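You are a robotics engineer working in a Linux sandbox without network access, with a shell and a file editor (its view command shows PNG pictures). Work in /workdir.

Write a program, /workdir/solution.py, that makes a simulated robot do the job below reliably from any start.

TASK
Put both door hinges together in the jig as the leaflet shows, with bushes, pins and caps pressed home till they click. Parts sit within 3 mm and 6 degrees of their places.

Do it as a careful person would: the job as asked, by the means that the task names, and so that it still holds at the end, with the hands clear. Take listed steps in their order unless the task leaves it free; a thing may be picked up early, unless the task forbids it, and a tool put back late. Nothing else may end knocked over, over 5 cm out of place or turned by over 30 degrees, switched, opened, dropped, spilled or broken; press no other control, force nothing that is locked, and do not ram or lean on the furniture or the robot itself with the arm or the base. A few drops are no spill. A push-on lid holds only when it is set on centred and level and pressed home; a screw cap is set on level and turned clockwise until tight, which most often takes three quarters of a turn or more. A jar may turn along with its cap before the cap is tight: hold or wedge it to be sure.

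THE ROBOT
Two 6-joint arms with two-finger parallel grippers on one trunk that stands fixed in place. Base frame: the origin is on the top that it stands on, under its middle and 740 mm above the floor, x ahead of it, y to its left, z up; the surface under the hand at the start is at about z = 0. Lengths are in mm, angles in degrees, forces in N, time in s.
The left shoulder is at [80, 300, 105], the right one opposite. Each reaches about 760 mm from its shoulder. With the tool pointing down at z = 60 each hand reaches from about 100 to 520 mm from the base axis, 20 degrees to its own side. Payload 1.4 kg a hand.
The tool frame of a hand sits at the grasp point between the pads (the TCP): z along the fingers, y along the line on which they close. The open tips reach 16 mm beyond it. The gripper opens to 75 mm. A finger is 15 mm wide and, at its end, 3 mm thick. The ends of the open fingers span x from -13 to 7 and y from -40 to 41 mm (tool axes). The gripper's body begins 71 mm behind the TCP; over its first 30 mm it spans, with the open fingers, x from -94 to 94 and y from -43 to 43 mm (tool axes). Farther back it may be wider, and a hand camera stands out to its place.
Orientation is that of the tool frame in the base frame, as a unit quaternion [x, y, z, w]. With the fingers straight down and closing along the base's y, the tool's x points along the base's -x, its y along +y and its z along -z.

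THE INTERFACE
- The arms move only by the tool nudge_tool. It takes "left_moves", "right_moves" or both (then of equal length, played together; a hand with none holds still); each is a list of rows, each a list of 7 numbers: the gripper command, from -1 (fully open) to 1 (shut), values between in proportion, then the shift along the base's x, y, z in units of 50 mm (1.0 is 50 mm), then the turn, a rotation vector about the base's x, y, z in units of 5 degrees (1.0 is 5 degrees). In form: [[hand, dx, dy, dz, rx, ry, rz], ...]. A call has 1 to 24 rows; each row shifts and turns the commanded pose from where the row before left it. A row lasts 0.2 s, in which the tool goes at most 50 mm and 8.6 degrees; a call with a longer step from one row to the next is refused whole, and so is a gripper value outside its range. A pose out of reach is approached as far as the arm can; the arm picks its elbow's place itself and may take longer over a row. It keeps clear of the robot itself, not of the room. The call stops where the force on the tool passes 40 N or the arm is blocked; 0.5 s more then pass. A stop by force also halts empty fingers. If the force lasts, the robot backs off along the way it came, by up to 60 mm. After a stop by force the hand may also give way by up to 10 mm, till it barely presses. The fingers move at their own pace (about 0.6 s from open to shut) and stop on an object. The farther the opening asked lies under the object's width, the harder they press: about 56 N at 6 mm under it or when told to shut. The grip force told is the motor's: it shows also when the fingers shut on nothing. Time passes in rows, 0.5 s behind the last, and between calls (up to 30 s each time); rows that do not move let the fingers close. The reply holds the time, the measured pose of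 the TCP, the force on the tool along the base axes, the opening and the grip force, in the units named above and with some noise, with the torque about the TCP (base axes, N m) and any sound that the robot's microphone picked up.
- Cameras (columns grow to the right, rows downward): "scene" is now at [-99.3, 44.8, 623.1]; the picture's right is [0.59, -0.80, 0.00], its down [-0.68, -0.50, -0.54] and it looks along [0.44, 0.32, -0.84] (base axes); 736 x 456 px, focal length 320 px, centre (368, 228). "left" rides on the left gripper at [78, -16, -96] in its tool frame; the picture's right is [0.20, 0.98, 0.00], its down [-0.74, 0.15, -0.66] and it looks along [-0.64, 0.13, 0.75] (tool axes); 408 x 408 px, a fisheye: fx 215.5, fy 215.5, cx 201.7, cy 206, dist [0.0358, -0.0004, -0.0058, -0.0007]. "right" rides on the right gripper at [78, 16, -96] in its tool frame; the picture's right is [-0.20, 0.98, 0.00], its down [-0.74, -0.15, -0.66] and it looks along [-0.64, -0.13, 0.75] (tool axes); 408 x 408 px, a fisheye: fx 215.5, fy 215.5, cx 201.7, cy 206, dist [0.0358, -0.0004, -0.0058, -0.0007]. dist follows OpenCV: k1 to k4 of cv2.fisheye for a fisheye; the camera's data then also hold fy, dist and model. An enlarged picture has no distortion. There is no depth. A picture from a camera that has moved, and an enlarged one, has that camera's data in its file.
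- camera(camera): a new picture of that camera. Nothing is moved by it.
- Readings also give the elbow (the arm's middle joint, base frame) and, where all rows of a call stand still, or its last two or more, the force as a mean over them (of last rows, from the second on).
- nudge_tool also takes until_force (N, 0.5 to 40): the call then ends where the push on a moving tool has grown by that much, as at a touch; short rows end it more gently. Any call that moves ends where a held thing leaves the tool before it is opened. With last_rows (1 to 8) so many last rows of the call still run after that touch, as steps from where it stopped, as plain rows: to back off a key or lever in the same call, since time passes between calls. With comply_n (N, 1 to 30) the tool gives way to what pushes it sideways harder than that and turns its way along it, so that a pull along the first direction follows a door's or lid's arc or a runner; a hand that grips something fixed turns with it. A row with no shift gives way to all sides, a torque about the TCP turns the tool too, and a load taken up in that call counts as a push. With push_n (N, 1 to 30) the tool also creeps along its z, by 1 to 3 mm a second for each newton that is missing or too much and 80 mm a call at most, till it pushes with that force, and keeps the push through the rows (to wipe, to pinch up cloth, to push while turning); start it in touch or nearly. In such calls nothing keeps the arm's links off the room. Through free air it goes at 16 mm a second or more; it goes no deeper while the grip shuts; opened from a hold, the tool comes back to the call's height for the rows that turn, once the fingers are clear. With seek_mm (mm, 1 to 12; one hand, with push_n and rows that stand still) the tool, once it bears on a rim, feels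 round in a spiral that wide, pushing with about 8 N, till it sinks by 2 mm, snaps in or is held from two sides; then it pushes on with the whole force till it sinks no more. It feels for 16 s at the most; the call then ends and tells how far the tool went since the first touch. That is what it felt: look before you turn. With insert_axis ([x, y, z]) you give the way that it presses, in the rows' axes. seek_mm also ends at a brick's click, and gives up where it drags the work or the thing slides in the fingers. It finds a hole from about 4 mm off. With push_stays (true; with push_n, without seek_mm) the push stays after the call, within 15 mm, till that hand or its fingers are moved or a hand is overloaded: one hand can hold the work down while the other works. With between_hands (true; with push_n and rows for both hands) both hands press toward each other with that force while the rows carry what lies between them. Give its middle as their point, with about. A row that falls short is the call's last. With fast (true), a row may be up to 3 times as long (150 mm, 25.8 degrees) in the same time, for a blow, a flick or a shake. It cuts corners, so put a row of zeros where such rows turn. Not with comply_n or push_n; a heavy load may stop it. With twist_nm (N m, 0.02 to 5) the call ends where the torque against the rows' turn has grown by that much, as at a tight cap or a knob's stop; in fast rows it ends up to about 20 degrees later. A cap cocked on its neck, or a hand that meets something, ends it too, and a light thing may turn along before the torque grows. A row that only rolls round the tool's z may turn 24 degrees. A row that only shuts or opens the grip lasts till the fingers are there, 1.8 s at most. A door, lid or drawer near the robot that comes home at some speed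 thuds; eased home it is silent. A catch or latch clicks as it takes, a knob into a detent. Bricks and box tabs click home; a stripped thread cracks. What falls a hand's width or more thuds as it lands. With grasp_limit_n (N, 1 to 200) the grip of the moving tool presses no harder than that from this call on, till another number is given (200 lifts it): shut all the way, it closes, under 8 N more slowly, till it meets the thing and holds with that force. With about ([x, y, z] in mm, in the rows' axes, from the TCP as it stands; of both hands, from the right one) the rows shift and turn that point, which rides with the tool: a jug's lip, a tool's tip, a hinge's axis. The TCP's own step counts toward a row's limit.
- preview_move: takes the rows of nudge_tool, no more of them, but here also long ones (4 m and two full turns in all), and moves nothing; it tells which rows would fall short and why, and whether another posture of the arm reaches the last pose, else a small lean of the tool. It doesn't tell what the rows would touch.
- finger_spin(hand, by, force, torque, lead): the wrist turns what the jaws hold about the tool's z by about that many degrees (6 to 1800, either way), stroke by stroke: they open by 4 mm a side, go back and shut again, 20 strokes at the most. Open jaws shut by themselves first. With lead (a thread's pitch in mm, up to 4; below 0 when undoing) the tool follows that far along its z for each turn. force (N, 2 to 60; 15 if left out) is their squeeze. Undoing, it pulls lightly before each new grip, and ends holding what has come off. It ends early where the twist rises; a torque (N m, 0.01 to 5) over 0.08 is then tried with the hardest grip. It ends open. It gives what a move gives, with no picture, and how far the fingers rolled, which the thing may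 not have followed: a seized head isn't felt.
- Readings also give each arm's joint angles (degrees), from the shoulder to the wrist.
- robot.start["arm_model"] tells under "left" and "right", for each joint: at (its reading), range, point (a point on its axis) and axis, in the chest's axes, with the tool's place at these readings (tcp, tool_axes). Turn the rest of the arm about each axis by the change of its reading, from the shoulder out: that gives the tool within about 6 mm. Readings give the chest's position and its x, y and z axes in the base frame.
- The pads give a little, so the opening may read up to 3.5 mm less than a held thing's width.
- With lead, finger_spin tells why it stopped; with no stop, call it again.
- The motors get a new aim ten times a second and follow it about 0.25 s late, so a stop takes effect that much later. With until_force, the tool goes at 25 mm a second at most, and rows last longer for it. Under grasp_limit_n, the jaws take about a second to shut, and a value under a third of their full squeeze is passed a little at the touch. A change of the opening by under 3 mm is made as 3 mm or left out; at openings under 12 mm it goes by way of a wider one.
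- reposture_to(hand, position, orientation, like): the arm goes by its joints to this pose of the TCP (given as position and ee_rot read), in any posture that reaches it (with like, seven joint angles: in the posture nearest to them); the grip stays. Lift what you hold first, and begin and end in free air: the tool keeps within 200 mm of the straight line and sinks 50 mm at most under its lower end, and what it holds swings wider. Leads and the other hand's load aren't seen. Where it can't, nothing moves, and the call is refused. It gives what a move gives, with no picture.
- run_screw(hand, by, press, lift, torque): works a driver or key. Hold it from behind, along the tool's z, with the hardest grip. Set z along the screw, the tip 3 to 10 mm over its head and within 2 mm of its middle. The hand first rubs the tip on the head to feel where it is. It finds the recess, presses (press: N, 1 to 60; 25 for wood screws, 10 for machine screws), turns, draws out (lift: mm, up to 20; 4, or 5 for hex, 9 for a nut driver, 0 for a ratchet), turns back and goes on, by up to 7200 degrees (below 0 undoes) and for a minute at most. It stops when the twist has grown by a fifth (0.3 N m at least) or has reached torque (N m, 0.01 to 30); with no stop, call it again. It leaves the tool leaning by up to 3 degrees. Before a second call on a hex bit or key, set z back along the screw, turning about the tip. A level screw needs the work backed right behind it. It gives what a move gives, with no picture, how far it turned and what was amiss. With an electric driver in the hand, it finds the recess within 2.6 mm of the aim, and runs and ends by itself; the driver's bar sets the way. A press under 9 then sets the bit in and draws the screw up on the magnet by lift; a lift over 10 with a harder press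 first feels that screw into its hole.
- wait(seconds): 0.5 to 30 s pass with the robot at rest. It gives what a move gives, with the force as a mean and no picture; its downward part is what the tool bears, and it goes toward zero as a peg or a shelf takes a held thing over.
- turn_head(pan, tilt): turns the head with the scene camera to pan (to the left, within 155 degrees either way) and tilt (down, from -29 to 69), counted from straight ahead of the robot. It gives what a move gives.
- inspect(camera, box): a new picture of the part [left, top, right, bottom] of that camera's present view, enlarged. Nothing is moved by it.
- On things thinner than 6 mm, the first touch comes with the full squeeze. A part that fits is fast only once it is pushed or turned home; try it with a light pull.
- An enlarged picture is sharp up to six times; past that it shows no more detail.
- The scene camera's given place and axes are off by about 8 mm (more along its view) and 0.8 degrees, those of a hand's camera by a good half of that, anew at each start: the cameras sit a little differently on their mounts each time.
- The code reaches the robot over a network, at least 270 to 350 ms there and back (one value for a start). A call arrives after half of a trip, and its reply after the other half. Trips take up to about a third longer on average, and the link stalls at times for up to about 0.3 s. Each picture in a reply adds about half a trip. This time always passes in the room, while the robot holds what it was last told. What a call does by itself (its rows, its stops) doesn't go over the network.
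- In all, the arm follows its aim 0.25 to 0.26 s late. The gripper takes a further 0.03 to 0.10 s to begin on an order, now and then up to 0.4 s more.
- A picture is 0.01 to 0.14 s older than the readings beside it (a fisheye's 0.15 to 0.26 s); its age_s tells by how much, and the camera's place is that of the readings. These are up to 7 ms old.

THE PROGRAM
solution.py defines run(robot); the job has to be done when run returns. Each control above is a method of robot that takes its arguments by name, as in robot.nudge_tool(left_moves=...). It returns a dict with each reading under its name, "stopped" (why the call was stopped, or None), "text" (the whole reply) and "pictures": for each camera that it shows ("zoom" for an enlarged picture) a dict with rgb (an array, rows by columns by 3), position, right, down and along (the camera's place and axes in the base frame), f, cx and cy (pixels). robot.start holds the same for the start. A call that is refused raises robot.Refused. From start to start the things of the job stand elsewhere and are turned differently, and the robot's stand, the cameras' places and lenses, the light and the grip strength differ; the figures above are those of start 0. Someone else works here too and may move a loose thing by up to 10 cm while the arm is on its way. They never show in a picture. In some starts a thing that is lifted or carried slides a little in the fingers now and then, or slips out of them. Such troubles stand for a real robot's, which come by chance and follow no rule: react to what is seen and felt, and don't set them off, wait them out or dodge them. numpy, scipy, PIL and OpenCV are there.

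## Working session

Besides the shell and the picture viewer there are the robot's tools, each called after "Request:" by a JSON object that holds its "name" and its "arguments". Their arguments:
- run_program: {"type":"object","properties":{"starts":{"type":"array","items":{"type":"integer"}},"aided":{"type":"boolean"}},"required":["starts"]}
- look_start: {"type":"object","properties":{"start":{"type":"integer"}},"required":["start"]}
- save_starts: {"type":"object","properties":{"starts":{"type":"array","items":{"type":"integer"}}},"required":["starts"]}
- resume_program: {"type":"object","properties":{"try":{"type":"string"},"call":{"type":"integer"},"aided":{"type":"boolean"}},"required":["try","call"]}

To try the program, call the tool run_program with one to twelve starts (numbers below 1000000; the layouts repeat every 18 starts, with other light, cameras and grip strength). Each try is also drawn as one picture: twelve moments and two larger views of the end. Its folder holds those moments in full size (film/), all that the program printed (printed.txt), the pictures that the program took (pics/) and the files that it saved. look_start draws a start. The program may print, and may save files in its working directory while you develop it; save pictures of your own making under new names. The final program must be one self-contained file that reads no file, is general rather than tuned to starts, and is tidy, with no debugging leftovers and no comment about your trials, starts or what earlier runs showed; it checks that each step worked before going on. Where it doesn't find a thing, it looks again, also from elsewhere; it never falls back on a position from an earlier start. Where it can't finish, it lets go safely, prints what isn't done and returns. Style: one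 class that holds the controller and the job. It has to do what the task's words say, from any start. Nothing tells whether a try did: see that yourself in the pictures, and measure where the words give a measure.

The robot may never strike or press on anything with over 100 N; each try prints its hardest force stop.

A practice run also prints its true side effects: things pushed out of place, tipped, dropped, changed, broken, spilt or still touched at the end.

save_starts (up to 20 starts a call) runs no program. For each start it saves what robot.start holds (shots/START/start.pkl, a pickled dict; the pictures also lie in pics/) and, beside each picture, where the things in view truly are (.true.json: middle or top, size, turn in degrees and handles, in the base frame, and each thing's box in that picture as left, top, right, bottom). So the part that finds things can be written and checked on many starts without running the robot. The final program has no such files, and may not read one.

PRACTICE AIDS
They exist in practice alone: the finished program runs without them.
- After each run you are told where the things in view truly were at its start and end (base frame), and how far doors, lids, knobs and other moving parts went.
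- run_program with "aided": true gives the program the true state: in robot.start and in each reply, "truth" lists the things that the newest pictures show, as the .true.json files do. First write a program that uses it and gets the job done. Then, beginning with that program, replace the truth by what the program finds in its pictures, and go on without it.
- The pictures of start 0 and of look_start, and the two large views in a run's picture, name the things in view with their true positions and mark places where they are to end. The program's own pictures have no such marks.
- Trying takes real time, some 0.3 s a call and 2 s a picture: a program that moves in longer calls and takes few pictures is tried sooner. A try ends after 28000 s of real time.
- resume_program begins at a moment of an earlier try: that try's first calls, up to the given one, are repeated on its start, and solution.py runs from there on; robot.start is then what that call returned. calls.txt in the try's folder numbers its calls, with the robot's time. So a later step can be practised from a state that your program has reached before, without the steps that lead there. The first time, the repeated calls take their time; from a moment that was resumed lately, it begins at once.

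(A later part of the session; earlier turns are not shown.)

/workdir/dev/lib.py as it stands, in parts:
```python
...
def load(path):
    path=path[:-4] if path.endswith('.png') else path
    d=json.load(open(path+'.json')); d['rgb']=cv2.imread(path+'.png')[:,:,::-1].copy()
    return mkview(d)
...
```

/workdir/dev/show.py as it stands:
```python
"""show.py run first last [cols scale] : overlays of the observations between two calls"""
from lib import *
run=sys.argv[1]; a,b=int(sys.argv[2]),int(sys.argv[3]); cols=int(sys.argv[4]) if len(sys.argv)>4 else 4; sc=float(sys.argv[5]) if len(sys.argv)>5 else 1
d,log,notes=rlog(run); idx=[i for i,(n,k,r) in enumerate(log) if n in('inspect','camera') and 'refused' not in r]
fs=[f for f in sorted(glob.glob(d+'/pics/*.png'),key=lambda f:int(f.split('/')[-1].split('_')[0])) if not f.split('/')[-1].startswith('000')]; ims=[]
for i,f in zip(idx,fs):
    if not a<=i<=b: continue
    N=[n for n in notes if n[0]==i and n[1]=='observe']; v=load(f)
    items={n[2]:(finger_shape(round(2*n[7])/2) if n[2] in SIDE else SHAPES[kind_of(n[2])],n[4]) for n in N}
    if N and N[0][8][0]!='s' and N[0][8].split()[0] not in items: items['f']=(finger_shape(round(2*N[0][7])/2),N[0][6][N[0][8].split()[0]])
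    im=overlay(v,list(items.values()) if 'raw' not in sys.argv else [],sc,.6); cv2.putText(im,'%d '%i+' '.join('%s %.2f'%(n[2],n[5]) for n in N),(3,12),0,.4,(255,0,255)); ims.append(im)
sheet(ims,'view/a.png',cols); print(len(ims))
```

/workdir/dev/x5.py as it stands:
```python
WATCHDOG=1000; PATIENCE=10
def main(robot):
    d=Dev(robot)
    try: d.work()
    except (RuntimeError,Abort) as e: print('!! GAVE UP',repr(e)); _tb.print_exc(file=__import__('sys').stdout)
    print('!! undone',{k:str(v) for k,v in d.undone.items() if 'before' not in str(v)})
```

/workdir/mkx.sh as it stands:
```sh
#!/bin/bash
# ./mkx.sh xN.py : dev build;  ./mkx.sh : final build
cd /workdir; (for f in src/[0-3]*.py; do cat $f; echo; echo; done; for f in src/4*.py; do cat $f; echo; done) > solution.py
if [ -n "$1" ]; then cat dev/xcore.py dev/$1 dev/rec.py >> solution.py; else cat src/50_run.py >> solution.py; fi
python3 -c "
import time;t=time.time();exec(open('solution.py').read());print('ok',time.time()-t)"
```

```bash
cd /workdir; ls shots | tr '\n' ' '; ls shots/8 shots/8/pics; python3 - <<'EOF'
import json,glob
for s in (8,12):
    f=sorted(glob.glob(f'/workdir/shots/{s}/**/*scene*.true.json',recursive=True))[0]
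    for t in json.load(open(f)) if isinstance(json.load(open(f)),list) else json.load(open(f)).get('things',json.load(open(f))):
        print(s,t)
EOF
grep -n "FEET\|def foot" -A3 src/1*.py src/2*.py | head -50
```

```text
0 1 10 11 12 13 14 15 16 17 2 3 4 5 6 7 8 9 shots/8:
pics
start.pkl

shots/8/pics:
000_left.json
000_left.png
000_left.true.json
000_right.json
000_right.png
000_right.true.json
000_scene.json
000_scene.png
000_scene.true.json
8 {'name': 'body leaf', 'centre': [275.0, 7.0, 22.0], 'size': [58.0, 65.0, 44.0], 'yaw': -96.0, 'tilt': 0, 'foot_top_z': [0.0, 44.0], 'box': [244, 213, 282, 259]}
8 {'name': 'forked door leaf', 'centre': [155.0, -16.0, 33.0], 'size': [58.0, 64.0, 65.0], 'yaw': -91.0, 'tilt': 0, 'foot_top_z': [0.0, 65.0], 'box': [286, 268, 326, 318]}
8 {'name': 'stop roller', 'centre': [122.0, -463.0, 28.0], 'size': [24.0, 24.0, 12.0], 'yaw': 77.0, 'tilt': 0, 'foot_top_z': [22.0, 34.0], 'box': [530, 200, 546, 215]}
8 {'name': 'body leaf', 'centre': [251.0, 95.0, 22.0], 'size': [58.0, 65.0, 44.0], 'yaw': -77.0, 'tilt': 0, 'foot_top_z': [0.0, 44.0], 'box': [193, 241, 238, 289]}
8 {'name': 'forked door leaf', 'centre': [105.0, 102.0, 33.0], 'size': [58.0, 64.0, 65.0], 'yaw': -110.0, 'tilt': 0, 'foot_top_z': [0.0, 65.0], 'box': [213, 325, 260, 375]}
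8 {'name': 'stop roller', 'centre': [200.0, -481.0, 28.0], 'size': [24.0, 24.0, 12.0], 'yaw': 77.0, 'tilt': 0, 'foot_top_z': [22.0, 34.0], 'box': [513, 167, 528, 180]}
8 {'name': 'hinge bush', 'centre': [111.0, -512.0, 36.0], 'size': [22.0, 22.0, 28.0], 'yaw': 77.0, 'tilt': 0, 'foot_top_z': [22.0, 51.0], 'box': [558, 191, 575, 207]}
8 {'name': 'hinge pin', 'centre': [100.0, -560.0, 32.0], 'size': [18.0, 18.0, 54.0], 'yaw': 77.0, 'tilt': 0, 'foot_top_z': [5.0, 59.0], 'box': [584, 185, 602, 203]}
8 {'name': 'roller cap', 'centre': [133.0, -414.0, 29.0], 'size': [16.0, 16.0, 13.0], 'yaw': 77.0, 'tilt': 0, 'foot_top_z': [22.0, 35.0], 'box': [511, 207, 517, 218]}
8 {'name': 'hinge bush', 'centre': [189.0, -529.0, 36.0], 'size': [22.0, 22.0, 28.0], 'yaw': 77.0, 'tilt': 0, 'foot_top_z': [22.0, 51.0], 'box': [540, 157, 555, 174]}
8 {'name': 'hinge pin', 'centre': [178.0, -578.0, 32.0], 'size': [18.0, 18.0, 54.0], 'yaw': 77.0, 'tilt': 0, 'foot_top_z': [5.0, 59.0], 'box': [564, 151, 581, 169]}
8 {'name': 'roller cap', 'centre': [211.0, -432.0, 29.0], 'size': [16.0, 16.0, 13.0], 'yaw': 77.0, 'tilt': 0, 'foot_top_z': [22.0, 35.0]}
8 {'name': 'leaflet', 'centre': [486.0, -148.0, 133.0], 'size': [420.0, 193.0, 265.0], 'yaw': -83.0, 'tilt': 0, 'foot_top_z': [0.0, 265.0], 'box': [140, 0, 415, 214]}
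8 {'name': 'hinge parts board', 'centre': [155.0, -496.0, 15.0], 'size': [210.0, 150.0, 30.0], 'yaw': -103.0, 'tilt': 0, 'foot_top_z': [0.0, 30.0], 'box': [506, 151, 611, 235]}
8 {'name': 'work gloves', 'centre': [499.0, -662.0, 13.0], 'size': [270.0, 161.0, 26.0], 'yaw': -98.0, 'tilt': 0, 'foot_top_z': [0.0, 26.0], 'box': [512, 38, 555, 87]}
12 {'name': 'body leaf', 'centre': [265.0, 413.0, 22.0], 'size': [58.0, 65.0, 44.0], 'yaw': -80.0, 'tilt': 0, 'foot_top_z': [0.0, 44.0], 'box': [323, 122, 347, 159]}
12 {'name': 'forked door leaf', 'centre': [-21.0, 438.0, 33.0], 'size': [58.0, 64.0, 65.0], 'yaw': -117.0, 'tilt': 0, 'foot_top_z': [0.0, 65.0], 'box': [207, 212, 251, 249]}
12 {'name': 'stop roller', 'centre': [194.0, -65.0, 28.0], 'size': [24.0, 24.0, 12.0], 'yaw': 95.0, 'tilt': 0, 'foot_top_z': [22.0, 34.0], 'box': [503, 274, 519, 288]}
12 {'name': 'body leaf', 'centre': [230.0, 509.0, 22.0], 'size': [58.0, 65.0, 44.0], 'yaw': -87.0, 'tilt': 0, 'foot_top_z': [0.0, 44.0]}
12 {'name': 'forked door leaf', 'centre': [137.0, 430.0, 33.0], 'size': [58.0, 64.0, 65.0], 'yaw': -70.0, 'tilt': 0, 'foot_top_z': [0.0, 65.0], 'box': [265, 161, 286, 194]}
12 {'name': 'stop roller', 'centre': [274.0, -58.0, 28.0], 'size': [24.0, 24.0, 12.0], 'yaw': 95.0, 'tilt': 0, 'foot_top_z': [22.0, 34.0], 'box': [517, 240, 532, 253]}
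12 {'name': 'hinge bush', 'centre': [199.0, -115.0, 36.0], 'size': [22.0, 22.0, 28.0], 'yaw': 95.0, 'tilt': 0, 'foot_top_z': [22.0, 51.0], 'box': [533, 285, 550, 299]}
12 {'name': 'hinge pin', 'centre': [203.0, -165.0, 32.0], 'size': [18.0, 18.0, 54.0], 'yaw': 95.0, 'tilt': 0, 'foot_top_z': [5.0, 59.0], 'box': [560, 299, 580, 312]}
12 {'name': 'roller cap', 'centre': [189.0, -15.0, 29.0], 'size': [16.0, 16.0, 13.0], 'yaw': 95.0, 'tilt': 0, 'foot_top_z': [22.0, 35.0], 'box': [480, 263, 491, 274]}
12 {'name': 'hinge bush', 'centre': [278.0, -107.0, 36.0], 'size': [22.0, 22.0, 28.0], 'yaw': 95.0, 'tilt': 0, 'foot_top_z': [22.0, 51.0], 'box': [545, 248, 562, 263]}
12 {'name': 'hinge pin', 'centre': [283.0, -157.0, 32.0], 'size': [18.0, 18.0, 54.0], 'yaw': 95.0, 'tilt': 0, 'foot_top_z': [5.0, 59.0], 'box': [571, 261, 591, 275]}
12 {'name': 'roller cap', 'centre': [269.0, -8.0, 29.0], 'size': [16.0, 16.0, 13.0], 'yaw': 95.0, 'tilt': 0, 'foot_top_z': [22.0, 35.0], 'box': [495, 230, 505, 240]}
12 {'name': 'work gloves', 'centre': [499.0, -262.0, 13.0], 'size': [270.0, 161.0, 26.0], 'yaw': -98.0, 'tilt': 0, 'foot_top_z': [0.0, 26.0], 'box': [577, 163, 724, 274]}
12 {'name': 'leaflet', 'centre': [477.0, 322.0, 133.0], 'size': [420.0, 193.0, 265.0], 'yaw': -97.0, 'tilt': 0, 'foot_top_z': [0.0, 265.0], 'box': [333, 0, 547, 179]}
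12 {'name': 'hinge parts board', 'centre': [236.0, -86.0, 15.0], 'size': [210.0, 150.0, 30.0], 'yaw': -85.0, 'tilt': 0, 'foot_top_z': [0.0, 30.0], 'box': [460, 217, 595, 336]}
12 {'name': 'pencil', 'centre': [530.0, -700.0, 4.0], 'size': [172.0, 8.0, 8.0], 'yaw': -76.0, 'tilt': 0, 'foot_top_z': [0.0, 8.0]}
src/15_arm.py:21:def foot(hand):
src/15_arm.py-22-    return np.array([60.0, 300.0 * SIDE[hand], 105.0])
src/15_arm.py-23-
src/15_arm.py-24-
--
src/15_arm.py:128:def foot_gap(P):
src/15_arm.py-129-    """How far points lie outside the blocks that the arms stand on."""
src/15_arm.py-130-    out = np.stack([np.abs(P[..., 0] - 60) - 36, np.abs(np.abs(P[..., 1]) - 300) - 100, P[..., 2] - 53], -1)
src/15_arm.py-131-    return norm(out.clip(0)) + out.max(-1).clip(None, 0)
--
src/25_models.py:74:FEET = shape([turned([(58, 0), (58, 14)], "steel", spacing=20)]
src/25_models.py-75-             + [block((22, 98), (y - 102, y + 102), (0, 3), "steel", 0, 50) for y in (-300, 300)]
src/25_models.py-76-             + [turned([(44, 0), (44, 70)], "dark", at=(60, y), spacing=20) for y in (-300, 300)])
src/25_models.py-77-
```

```bash
cd /workdir; sed -n '1,119p' src/25_models.py
```

```text
# ------------------------------------------------------- the parts' own shapes
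STATIONS = (-60.0, 60.0)
PLATE_TOP, PAD_TOP, BOARD_TOP = 12.0, 18.0, 22.0


def jig_shape():
    pieces = [block((-124.1, 124.1), (-88.8, 89.7), (0, PLATE_TOP), "steel", 1.0, 8)]
    for x in STATIONS:
        pieces += [block((x - 37.8, x + 37.8), (30, 76.9), (PLATE_TOP + 1.2, PAD_TOP), "yellow"),
                   block((x - 37.1, x + 37.1), (68.0, 76.5), (PAD_TOP, 35.5), "yellow", 0.3)]
        for s in (-1, 1):
            pieces += [block((x + s * 9.1, x + s * 37.1), (52.0, 60.3), (PAD_TOP, 35.5), "yellow", 0.3),
                       block((x + s * 15.8, x + s * 22.7), (-54.3, 30), (PLATE_TOP + 1.2, PAD_TOP), "yellow", 0.3)]
    return shape(pieces)


def body_shape():
    return shape([turned([(12.9, 0), (12.9, 30)], "steel", 0.3), block((-8, 8), (9, 45.9), (0, 29.7), "steel", 0.8),
                  block((-29.1, 29.1), (45.9, 52), (0, 44.1), "steel"), rim((0, 0, 30), 8.2, Z, "steel"), rim((0, 0, 0), 7, -Z, "steel")]
                 + [rim((x, y, 31.3), 4.45, n, "steel") for x in (-19.4, 19.4) for y, n in ((45.9, -Y), (52, Y))])


def fork_shape():
    lug = [(s * (7.2 + 7.8 * np.cos(a)), 6.2 + 7.8 * np.sin(a)) for s in (-1, 1) for a in np.linspace(0, np.pi / 2, 5)]
    lug += [(-15, -45.3), (15, -45.3)]
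    return shape([slab(lug, 0, 4.9, "dark", 0.5), slab(lug, 39.1, 44, "dark", 0.5),
                  block((-15, 15), (-50, -45.3), (0, 44), "dark", 0.5),
                  turned([(4, 44), (4, 64.4), (3.4, 65)], "steel", at=(0, -28.1), spacing=2.0)]
                 + [block((s * 15, s * 29), (-50, -45.3), (8.3, 44), "dark", 0.5) for s in (-1, 1)]
                 + [rim((0, 0, z), 6.1, n, "dark") for z, n in ((0, -Z), (4.9, Z), (39.1, -Z), (44, Z))]
                 + [rim((x, y, 26.4), 4.4, n, "dark") for x in (-21, 21) for y, n in ((-50, -Y), (-45.3, Y))])


def leaflet_shape():
    """The sheet alone gives the outline; the prop behind it only takes up room."""
    sheet, prop = ([(x, y, z) for x in (-210, 210) for y, z in side] for side in (((-96, 0), (-95, 0), (38, 265)), ((-90, 0), (96, 0), (38, 255))))
    model = shape([solid(sheet, "paper", 0, 8)])
    model.solids.append(solid(prop, "steel"))
    model.high[1] = 96
    return model


HOUSING = [block((-94, 22), (-60, 60), (-100, -70), "dark")]


@lru_cache(maxsize=None)
def finger_shape(opening):
    sections = [(15.0, (-7.8, 6.2), (-0.3, 2.1)), (-12.9, (-31.7, 7.2), (0.8, 6.75)), (-51.0, (-64.3, 8.5), (2.25, 21.85))]
    pieces = []
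    for s in (-1, 1):
        tip, knee, root = ([(x, s * (opening / 2 + y), z) for x in xs for y in ys] for z, xs, ys in sections)
        pieces += [solid(tip + knee, "dark", 0.6, 1.0), solid(knee + root, "dark", 0.6, 6.0)]
    model = shape(pieces)
    model.sharp[:] = False
    model.solids += HOUSING
    return model


SHAPES = {
    "jig": jig_shape(),
    "board": shape([block((-105, 105), (-75, 75), (0, BOARD_TOP), "steel", 1.0, 6)]),
    "leaflet": leaflet_shape(),
    "body": body_shape(),
    "fork": fork_shape(),
    "bush": shape([turned([(6.65, 0), (6.95, 0.3), (6.95, 26.2)], "brass"), turned([(10.92, 26.2), (10.92, 28.4)], "brass", 0.3),
                   rim((0, 0, 28.4), 6.0, Z, "brass")]),
    "pin": shape([turned([(4.0, 0), (5.0, 1.5), (5.0, 43.5)], "steel"),
                  turned([(8.85, 43.5), (8.85, 52.5), (7.4, 54)], "steel")]),
    "roller": shape([turned([(11.9, 0), (11.9, 12.1)], "blue", 0.4), rim((0, 0, 12.1), 5.05, Z, "blue")]),
    "cap": shape([turned([(7.9, 0), (8.0, 11.8)], "red", 0.3), rim((0, 0, 0), 4.2, -Z, "red")]),
}


FEET = shape([turned([(58, 0), (58, 14)], "steel", spacing=20)]
             + [block((22, 98), (y - 102, y + 102), (0, 3), "steel", 0, 50) for y in (-300, 300)]
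             + [turned([(44, 0), (44, 70)], "dark", at=(60, y), spacing=20) for y in (-300, 300)])


def kind_of(name):
    return name.split()[0]


def corners(low, high):
    return np.array([(x, y, z) for x in (low[0], high[0]) for y in (low[1], high[1]) for z in (low[2], high[2])], float)


def gap_to(model, P, within):
    """How far points in the model's frame lie outside its box or, within that distance of the box, outside its pieces."""
    gap = norm(np.maximum(np.maximum(model.low - P, P - model.high), 0))
    near = gap < within
    if near.any():
        gaps = [(P[near] @ piece.planes[:, :3].T + piece.planes[:, 3]).max(1) for piece in model.solids]
        gap[near] = np.maximum(np.min(gaps, axis=0), np.where(gap[near] > 0, gap[near], -np.inf))
    return gap


def finger_gap(P, opening, spare=0.0):
    """How far points in the tool frame lie outside the fingers, whose outsides are grown by spare."""
    x, y, back = P[..., 0], np.abs(P[..., 1]) - opening / 2, 16 - P[..., 2]
    outside = np.maximum(np.maximum(0.96 * (y - 2.6 - 0.3 * back), x - 6.3 - 0.035 * back), -0.7 * (x + 7.5 + 1.03 * back))
    return np.maximum(np.maximum(outside - spare, -y), np.maximum(-back, back - 75))


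def finger_tips(opening):
    return np.array([(6, x, s * (opening / 2 + y), 16, 0) for x in (-7.5, 6.3) for y in (0, 2.6) for s in (-1, 1)])


# The directions in a part's frame that may point down when it has fallen over.
FALLEN = {
    "body": [(0, 1, 0), (0.95, -0.32, 0), (-0.95, -0.32, 0), (0, -0.23, 0.97)],
    "fork": [(0, -1, 0), (0.97, 0.26, 0), (-0.97, 0.26, 0), (0, -0.75, 0.66), (0.7, 0.19, 0.69), (-0.7, 0.19, 0.69), (0, 0.48, 0.88)],
    "bush": [(0.99, 0, -0.15), (0, 0, 1)],
    "pin": [(1, 0, -0.09), (0, 0, 1)],
    "roller": [(1, 0, 0)],
    "cap": [(1, 0, 0), (0, 0, 1)],
}


@lru_cache(maxsize=None)
```

```bash
cd /workdir; (echo "SEAT_ROOM=-40"; sed 's/PATIENCE=10/PATIENCE=6/; s/WATCHDOG=1000/WATCHDOG=700/' dev/x5.py) > dev/x8.py; ./mkx.sh x8.py; cat dev/t7.py | head -40
```

```text
ok 0.8255894184112549
from replay import *
import os,re
np.set_printoptions(precision=1,suppress=True,linewidth=200)
Ls=pickle.load(open('/workdir/dev/layouts.pkl','rb'))
for s_,j_ in {3:(159.3,-194.2,-45),10:(159.3,-194.2,-45),8:(124.8,-200,-90),12:(124.8,200,-90)}.items(): Ls[s_]['jig']=j_
for p in sorted(glob.glob('../runs/029*')+glob.glob('../runs/03[1-9]*')):
    run=os.path.basename(p); s=int(run.split('start')[1])%18
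    m=re.search(r'see jig .*-1.0 \[(.*)\]',open(p+'/log.txt').read()); raw=np.array(m[1].split(),float)
    c=saved(run,10**5); J=c.pose('jig'); t=np.array(Ls[s]['jig'][:2])
    print(run,s,t,'raw',raw[:2]-t,'final',J[:2,3]-t,'yaw %.1f'%((yaw_of(J)-Ls[s]['jig'][2]+180)%360-180),'room',[round(float(c.foot_room('fork %d'%i,k)),1) for i in(0,1) for k in(0,-1)] if s in(3,8,10,12,13) else '')
```

Request:
{"name": "run_program", "arguments": {"starts": [44,48]}}

```text
start 44: the program ran to its end; ended at 739 s after 462 calls; force stops 0; side effects: dh door1 is still touched; picture: runs/033_start44/film.png
truly, at the start (base frame, mm): body leaf middle [275.0, 7.0, 22.0], turned -96.0 degrees; forked door leaf middle [155.0, -16.0, 33.0], turned -91.0 degrees; stop roller middle [122.0, -463.0, 28.0], turned 77.0 degrees; body leaf middle [251.0, 95.0, 22.0], turned -77.0 degrees; forked door leaf middle [105.0, 102.0, 33.0], turned -110.0 degrees; stop roller middle [200.0, -481.0, 28.0], turned 77.0 degrees; hinge bush middle [111.0, -512.0, 36.0], turned 77.0 degrees; hinge pin middle [100.0, -560.0, 32.0], turned 77.0 degrees; roller cap middle [133.0, -414.0, 29.0], turned 77.0 degrees; hinge bush middle [189.0, -529.0, 36.0], turned 77.0 degrees; hinge pin middle [178.0, -578.0, 32.0], turned 77.0 degrees; roller cap middle [211.0, -432.0, 29.0], turned 77.0 degrees; leaflet middle [486.0, -148.0, 133.0], turned -83.0 degrees; hinge parts board middle [155.0, -496.0, 15.0], turned -103.0 degrees; work gloves middle [499.0, -662.0, 13.0], turned -98.0 degrees
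truly, at the end (base frame, mm): body leaf middle [-19.0, -491.0, 95.0], turned -138.0 degrees; forked door leaf middle [155.0, -16.0, 33.0], turned -91.0 degrees; stop roller middle [122.0, -463.0, 28.0], turned 77.0 degrees; body leaf middle [-32.0, -219.0, 22.0], turned 63.0 degrees; forked door leaf middle [-38.0, -472.0, 101.0], turned -137.0 degrees; hinge bush middle [-14.0, -228.0, 18.0], turned -135.0 degrees; hinge pin middle [100.0, -560.0, 32.0], turned 77.0 degrees; roller cap middle [133.0, -414.0, 29.0], turned 77.0 degrees; hinge bush middle [-32.0, -477.0, 93.0], turned 157.0 degrees; hinge pin middle [178.0, -578.0, 32.0], turned 77.0 degrees; hinge parts board middle [155.0, -496.0, 15.0], turned -103.0 degrees
 reply = getattr(self.robot, control)(**arguments)
  File "solution.py", line 1955, in call
    r = f(**k)
           ~~~~~~~~~~~~^^
    nap()
    ~~~^^
       ~~~~~~~~~~~~~^^^^^^^^^^^^^^^^^^^^
  File "solution.py", line 1965, in bark
    def bark(*a): raise KeyboardInterrupt('watchdog')
                  ^^^^^^^^^^^^^^^^^^^^^^^^^^^^^^^^^^^
KeyboardInterrupt: watchdog

!! Traceback (most recent call last):
real 700 s, cpu 120 s, 462 calls

start 48: the program ran to its end; ended at 719 s after 524 calls; force stops 0; side effects: none; picture: runs/033_start48/film.png
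truly, at the start (base frame, mm): body leaf middle [265.0, 413.0, 22.0], turned -80.0 degrees; forked door leaf middle [-21.0, 438.0, 33.0], turned -117.0 degrees; stop roller middle [194.0, -65.0, 28.0], turned 95.0 degrees; body leaf middle [230.0, 509.0, 22.0], turned -87.0 degrees; forked door leaf middle [137.0, 430.0, 33.0], turned -70.0 degrees; stop roller middle [274.0, -58.0, 28.0], turned 95.0 degrees; hinge bush middle [199.0, -115.0, 36.0], turned 95.0 degrees; hinge pin middle [203.0, -165.0, 32.0], turned 95.0 degrees; roller cap middle [189.0, -15.0, 29.0], turned 95.0 degrees; hinge bush middle [278.0, -107.0, 36.0], turned 95.0 degrees; hinge pin middle [283.0, -157.0, 32.0], turned 95.0 degrees; roller cap middle [269.0, -8.0, 29.0], turned 95.0 degrees; work gloves middle [499.0, -262.0, 13.0], turned -98.0 degrees; leaflet middle [477.0, 322.0, 133.0], turned -97.0 degrees; hinge parts board middle [236.0, -86.0, 15.0], turned -85.0 degrees; pencil middle [530.0, -700.0, 4.0], turned -76.0 degrees
truly, at the end (base frame, mm): body leaf middle [160.0, 260.0, 40.0], turned -90.0 degrees; forked door leaf middle [-21.0, 438.0, 33.0], turned -117.0 degrees; stop roller middle [112.0, 140.0, 62.0], turned -132.0 degrees; body leaf middle [160.0, 140.0, 40.0], turned -90.0 degrees; forked door leaf middle [122.0, 140.0, 45.0], turned -90.0 degrees; stop roller middle [274.0, -58.0, 28.0], turned 95.0 degrees; hinge bush middle [281.0, 163.0, 14.0], turned 133.0 degrees; hinge pin middle [140.0, 140.0, 40.0], turned -179.0 degrees; roller cap middle [112.0, 140.0, 75.0], turned 111.0 degrees; roller cap middle [269.0, -8.0, 29.0], turned 95.0 degrees; pencil middle [530.0, -700.0, 4.0], turned -76.0 degrees; leaflet middle [477.0, 322.0, 133.0],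 turned -97.0 degrees
!! undone {'bush 0': "it can't be found"}
real 613 s, cpu 110 s, 525 calls
```

```bash
cd /workdir; grep -v " see \|settle" runs/033_start44/log.txt | cut -c1-165 | sed -n '1,200p' | grep -n "" | sed -n '38,125p'
```

```text
38:#125 off seat [ 0.09  0.07 29.51] 0.13096692584527544 in hand [ 0.95 -0.21 33.9  -0.02  4.2  14.32]
39:#126 feed 1.2 lag 0.0 [0.28 0.85 0.03] [-0.1, 0.4, 1.3]
40:#127 feed 1.2 lag 0.4 [0.15 0.84 0.36] [-0.6, 1.1, 2.7]
41:#131 rests bush 0 True [0.31 0.2  1.91] 0.6952901114034171
42:#138 press 10 [0.64 0.43 2.32] [1.2, 2.3, 9.8] None
43:#139 press 17 [0.68 0.39 1.98] [0.0, 2.0, 15.6] None
44:#140 press 24 [0.81 0.35 1.16] [0.4, -0.2, 20.0] None
45:#141 press 28 [ 0.81  0.06 -0.01] [-1.0, 0.1, 24.1] snap
46:#144 rests bush 0 True [-0.08  0.3   0.01] 0.048783442423497955
47:#144 DONE bush 0 219.3
48:#144 pick bush 1 right 13.372562881382105 22 [ -9.16   7.03 104.7 ]
49:#151 gripped 20.2 [ 0.16  0.48  0.23 -0.04 -0.15  0.11]
50:#154 deliver bush 1
51:#157 off seat [-0.95  1.1  45.65] 1.0102264770322193 in hand [ -6.31  -0.61  34.56  -8.87  -7.17 105.04]
52:#160 off seat [-0.53  1.13 29.77] 0.5570124032108315 in hand [ -6.19  -0.59  34.45  -8.8   -7.06 105.12]
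53:#163 off seat [-0.64  1.2  29.54] 0.41136934897756117 in hand [ -6.13  -0.58  34.35  -8.84  -7.03 105.3 ]
54:#166 off seat [-0.85  0.35 29.4 ] 0.40268840611115103 in hand [ -6.    -0.57  34.27  -8.77  -6.96 105.33]
55:#167 feed 1.2 lag -0.4 [-0.63 -0.29 -0.37] [-0.2, 0.2, 2.7]
56:#168 feed 1.2 lag -0.8 [-1.08 -0.36 -0.78] [-0.7, -0.2, 5.7]
57:#172 rests bush 1 True [ 0.23 -0.41 -0.03] 1.15741311984605
58:#178 press 10 [ 2.38 -0.33  1.13] [1.0, 0.7, 9.7] None
59:#179 press 17 [ 2.81 -0.24  0.13] [0.0, -1.8, 15.9] None
60:#180 press 24 [ 2.86 -0.47 -1.21] [-1.5, 0.6, 23.6] snap
61:#183 rests bush 1 True [-0.03  0.05  0.  ] 0.06712179716007294
62:#183 DONE bush 1 273.5
63:#183 pick fork 0 right 6.901301174858515 30.0 [ 0.  0. 90.]
64:#193 gripped 29.7 [ 0.75  0.42 -2.74  0.01 -0.06  0.04]
65:#196 deliver fork 0
66:#199 off seat [ -0.42 -32.08  50.99] 0.20677781994237981 in hand [-25.42  -0.12  50.34  -0.2   -0.17  89.61]
67:#202 off seat [  0.04 -32.9    9.52] 0.1933867377944818 in hand [-25.35  -0.17  50.27  -0.16  -0.21  89.61]
68:#205 off seat [  0.31 -32.09   9.55] 0.2711531133322887 in hand [-25.35  -0.18  50.25  -0.15  -0.23  89.6 ]
69:#206 feed 1.2 lag 0.3 [0.02 0.44 0.27] [-0.4, 0.0, 3.9]
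70:#207 feed 1.2 lag -1.7 [1.72 0.18 0.41] [-1.6, -0.2, -3.5]
71:#208 feed 1.2 lag -1.4 [1.4  0.16 0.64] [0.1, 0.9, -2.1]
72:#209 off seat [0.25 0.84 0.35] 0.4257303810187095 in hand [-25.38  -0.19  50.17  -0.16  -0.29  89.6 ]
73:#213 rests fork 0 True [0.2  0.68 0.01] 0.08558903345481254
74:#213 pick body 1 right 29.36671259663989 6.1 [  0.   0. 180.]
75:#220 gripped 6.7 [-0.28  1.69 -0.51  0.27  0.27  0.46]
76:#223 deliver body 1
77:#232 pick body 1 right 10.192088873532153 6.1 [  0.   0. 180.]
78:#239 gripped 6.7 [ 0.55  0.49 -0.44  0.23 -0.02  0.05]
79:#242 deliver body 1
80:#242 !! body 1 the right arm has no room there
81:#244 deliver body 1
82:#244 !! body 1 the right arm has no room there
83:#246 deliver body 1
84:#246 !! body 1 the right arm has no room there
85:#248 deliver body 1
86:#248 !! body 1 the right arm has no room there
87:#250 deliver body 1
88:#250 !! body 1 the right arm has no room there
89:#252 deliver body 1
90:#252 !! body 1 the right arm has no room there
91:#252 FAILED fork 0 patience ('body 1', RuntimeError('the right arm has no room there'))
92:#254 deliver body 1
93:#263 pick fork 1 right 1014.6617605319533 30.0 [ -7.85  -7.85 -89.75]
94:#270 gripped 29.7 [-0.83 -0.11 -0.56 -0.14  0.08 -0.18]
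95:#273 deliver fork 1
96:#280 pick fork 1 right 1012.9519011959014 30.0 [ -7.85  -7.85 -89.75]
97:#288 gripped 29.7 [ 0.41 -0.35  0.78  0.03  0.01  0.06]
98:#291 deliver fork 1
99:#298 pick fork 1 right 1013.7164210950834 30.0 [ -7.85  -7.85 -89.75]
100:#306 gripped 29.7 [ 0.86 -0.53 -1.34 -0.07 -0.13 -0.01]
101:#309 deliver fork 1
102:#316 pick fork 1 right 1017.6047935671461 30.0 [ -7.85  -7.85 -89.75]
103:#325 gripped 29.7 [-0.18 -0.04  0.26  0.19 -0.13  0.13]
104:#328 deliver fork 1
105:#335 pick fork 1 right 1014.1628127610901 30.0 [ -7.85  -7.85 -89.75]
106:#343 gripped 29.7 [-0.04  0.57 -1.36  0.29 -0.28 -0.04]
107:#346 deliver fork 1
108:#353 pick fork 1 right 1015.5836942295302 30.0 [ -7.85  -7.85 -89.75]
109:#361 gripped 29.7 [-0.5  -0.55  0.36  0.2   0.14 -0.04]
110:#364 deliver fork 1
111:#371 pick fork 1 right 1015.4510713215733 30.0 [ -7.85  -7.85 -89.75]
112:#381 gripped 29.7 [-0.32 -1.36  1.18 -0.27  0.07  0.27]
113:#384 deliver fork 1
114:#391 pick fork 1 right 1013.9743646455968 30.0 [ -7.85  -7.85 -89.75]
115:#401 gripped 29.7 [-0.34  0.29 -1.13 -0.1   0.18 -0.  ]
116:#404 deliver fork 1
117:#411 pick fork 1 right 1013.1755172299061 30.0 [ 0.  0. 90.]
118:#421 gripped 29.7 [ 0.47 -0.05 -0.31 -0.01 -0.2  -0.18]
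119:#424 deliver fork 1
120:#433 pick fork 1 right 1018.5855814741702 30.0 [ -7.85  -7.85 -89.75]
121:#442 gripped 29.7 [ 0.39 -0.    0.26 -0.05  0.06  0.19]
122:#445 deliver fork 1
123:#452 pick fork 1 right 1014.9029295908238 30.0 [ -7.85  -7.85 -89.75]
124:#459 gripped 29.7 [-0.24 -0.35 -0.4  -0.12 -0.03 -0.03]
125:!! Traceback (most recent call last):
```

```bash
cd /workdir; grep -v " see \|settle" runs/033_start48/log.txt | cut -c1-165 | sed -n '14,70p'
```

```text
#144 off seat [-1.03  0.8  42.82] 0.24448903083993093 in hand [27.42  0.6  24.01 15.76 15.55 89.52]
#146 off seat [ 0.28 -0.19 20.5 ] 0.5477033270186764 in hand [27.56  0.6  23.85 15.91 15.7  89.5 ]
#147 feed 1.2 lag -1.9 [ 0.69  0.26 -1.92] [0.6, 0.7, -4.3]
#148 feed 1.2 lag 0.0 [0.77 0.07 0.02] [-0.7, -0.8, 2.3]
#149 off seat [-0.33  0.66  0.13] 0.33050920121506 in hand [27.65  0.66 23.73 16.   15.91 89.53]
#153 rests body 1 True [-0.63  0.66  0.01] 0.7258775319892967
#153 DONE body 1 204.4
#153 pick bush 0 left 14.035607063988898 22 [-10.47   6.04 119.64]
#161 gripped 20.8 [-0.47  0.49  0.63  0.06  0.05 -0.12]
#164 deliver bush 0
#171 pick bush 0 left 12.824700904686118 22 [-10.47   6.04 119.64]
#176 !! bush 0 the bush 0 isn't where it was
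#179 seek bush 0
#186 seek bush 0
#193 seek bush 0
#200 seek bush 0
#208 seek bush 0
#212 seek bush 0
#216 seek bush 0
#225 seek bush 0
#232 seek bush 0
#239 seek bush 0
#246 seek bush 0
#254 seek bush 0
#257 seek bush 0
#260 seek bush 0
#267 seek bush 0
#271 seek bush 0
#274 seek bush 0
#281 seek bush 0
#286 seek bush 0
#290 seek bush 0
#295 seek bush 0
#300 seek bush 0
#310 seek bush 0
#311 FAILED bush 0 it can't be found
#312 pick bush 1 right 7.446310540027253 22 [ 11.77  -4.88 134.58]
#329 pick bush 1 right 7.8388954592557525 22 [ 11.77  -4.88 134.58]
#336 gripped 20.5 [-0.45  1.05  0.79  0.21  0.27  0.08]
#339 deliver bush 1
#342 off seat [ 2.25  0.16 49.39] 0.8078934867605301 in hand [  2.42  -0.15  34.99  12.05   5.34 134.91]
#347 off seat [ 1.14 -1.13 28.61] 0.609901836953932 in hand [  2.59  -0.14  34.98  12.52   5.6  135.25]
#351 off seat [ 0.15  0.13 29.59] 0.4043121800501467 in hand [  2.77  -0.14  34.97  13.15   5.78 136.02]
#352 feed 1.2 lag -3.1 [ 0.18 -0.23 -3.14] [1.0, 4.5, 1.1]
#353 feed 1.2 lag 0.0 [-0.08  0.22  0.01] [1.7, 4.4, 3.2]
#357 rests bush 1 True [-0.07 -0.16  1.68] 0.5991107200493285
#364 press 10 [ 0.54 -0.67  0.84] [-0.9, -4.1, 7.8] None
#365 press 17 [-0.57 -1.32 -0.25] [0.0, -0.2, 15.7] None
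#366 press 24 [-1.23 -1.62 -1.39] [-1.6, -0.6, 23.3] None
#367 press 28 [-1.74 -3.12 -4.62] [-0.7, -0.1, 27.2] snap
#370 rests bush 1 True [0.09 0.35 0.01] 0.20802896046156233
#370 DONE bush 1 490.5
#370 FAILED fork 0 a step before it isn't done
#371 pick fork 1 left 7.7391138070351415 30.0 [-3.93  3.93 89.94]
#382 gripped 29.8 [-1.38  2.34  1.98  0.88  0.55  0.11]
#385 deliver fork 1
#388 off seat [ -2.98 -33.19  50.72] 0.45518805632382114 in hand [-30.71   0.68  43.03  -5.35  -4.2   90.32]
```

```bash
cd /workdir; awk '/#16[4-9]|#17[0-9]|#18[0-9]|#19[0-9]|#20[0-9]/' runs/033_start48/log.txt | cut -c1-150 | head -70; python3 dev/show.py 033_start48 164 187 4 0.42 >/dev/null 2>&1; ls -la view/a.png
```

```text
   #164 see bush 0    found 0.75 n  91 surprise  7.8 [-0.03 -1.45  3.26  0.01  0.95  0.75]
#164 deliver bush 0
#171 pick bush 0 left 12.824700904686118 22 [-10.47   6.04 119.64]
   #174 see bush 0    found 0.62 n  95 surprise  0.7 [ 0.03 -0.62 -2.26 -0.1   0.15 -1.1 ]
   #176 see left      found 0.74 n  90 surprise  3.9 [ 0.36 -0.16 -0.29 -0.17  0.01  0.01]
   #176 see bush 0    found 0.41 n 102 surprise  1.1 [-0.07  0.24 -1.89  0.01 -0.08  0.66]
   #176 see bush 0    found 0.41 n 105 surprise  1.2 [ 1.33 -0.44 -0.82 -0.72 -2.56  1.34]
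#176 !! bush 0 the bush 0 isn't where it was
#179 seek bush 0
   #180 see bush 0    found 0.54 n  96 surprise -1.0 [275.45 163.22   0.81]
   #181 see bush 0    found 0.23 n 119 surprise -1.0 [146.81 222.37  35.75]
   #182 see bush 0    found 0.57 n  41 surprise -1.0 [195.5  179.55  24.03]
   #183 see bush 0    found 0.37 n  84 surprise -1.0 [193.55 105.43  23.57]
   #184 see bush 0    found 0.37 n  43 surprise -1.0 [165.84 133.36  28.95]
#186 seek bush 0
   #187 see bush 0    found 0.39 n 142 surprise -1.0 [130.85  95.35  79.33]
   #188 see bush 0    found 0.41 n 156 surprise -1.0 [132.58 161.77  58.51]
   #189 see bush 0    found 0.33 n 157 surprise -1.0 [135.37 218.02  52.06]
   #190 see bush 0    found 0.40 n 127 surprise -1.0 [139.81 281.04  40.71]
   #191 see bush 0    found 0.37 n 123 surprise -1.0 [190.77 109.15  43.27]
#193 seek bush 0
   #194 see bush 0    found 0.40 n 157 surprise -1.0 [133.33 160.7   58.02]
   #195 see bush 0    found 0.38 n 156 surprise -1.0 [142.25 107.72  36.33]
   #196 see bush 0    found 0.34 n 156 surprise -1.0 [145.5  227.5   29.41]
   #197 see bush 0    found 0.55 n 118 surprise -1.0 [280.57 168.69  -3.06]
   #198 see bush 0    found 0.34 n 127 surprise -1.0 [159.13 290.95  27.17]
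#200 seek bush 0
   #201 see bush 0    found 0.62 n  43 surprise -1.0 [160.74 178.4   16.61]
   #202 see bush 0    found 0.35 n 130 surprise -1.0 [145.43 100.74  42.72]
   #203 see bush 0    found 0.56 n  54 surprise -1.0 [175.96 222.04  14.6 ]
   #204 see bush 0    found 0.51 n  74 surprise -1.0 [193.82 221.31  29.9 ]
   #205 see bush 0    found 0.71 n  12 surprise -1.0 [190.22 130.85  20.51]
#208 seek bush 0
   #209 see bush 0    found 0.49 n 116 surprise -1.0 [275.73 162.19  -0.08]
-rw-r--r-- 1 agent agent 599741 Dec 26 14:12 view/a.png
```

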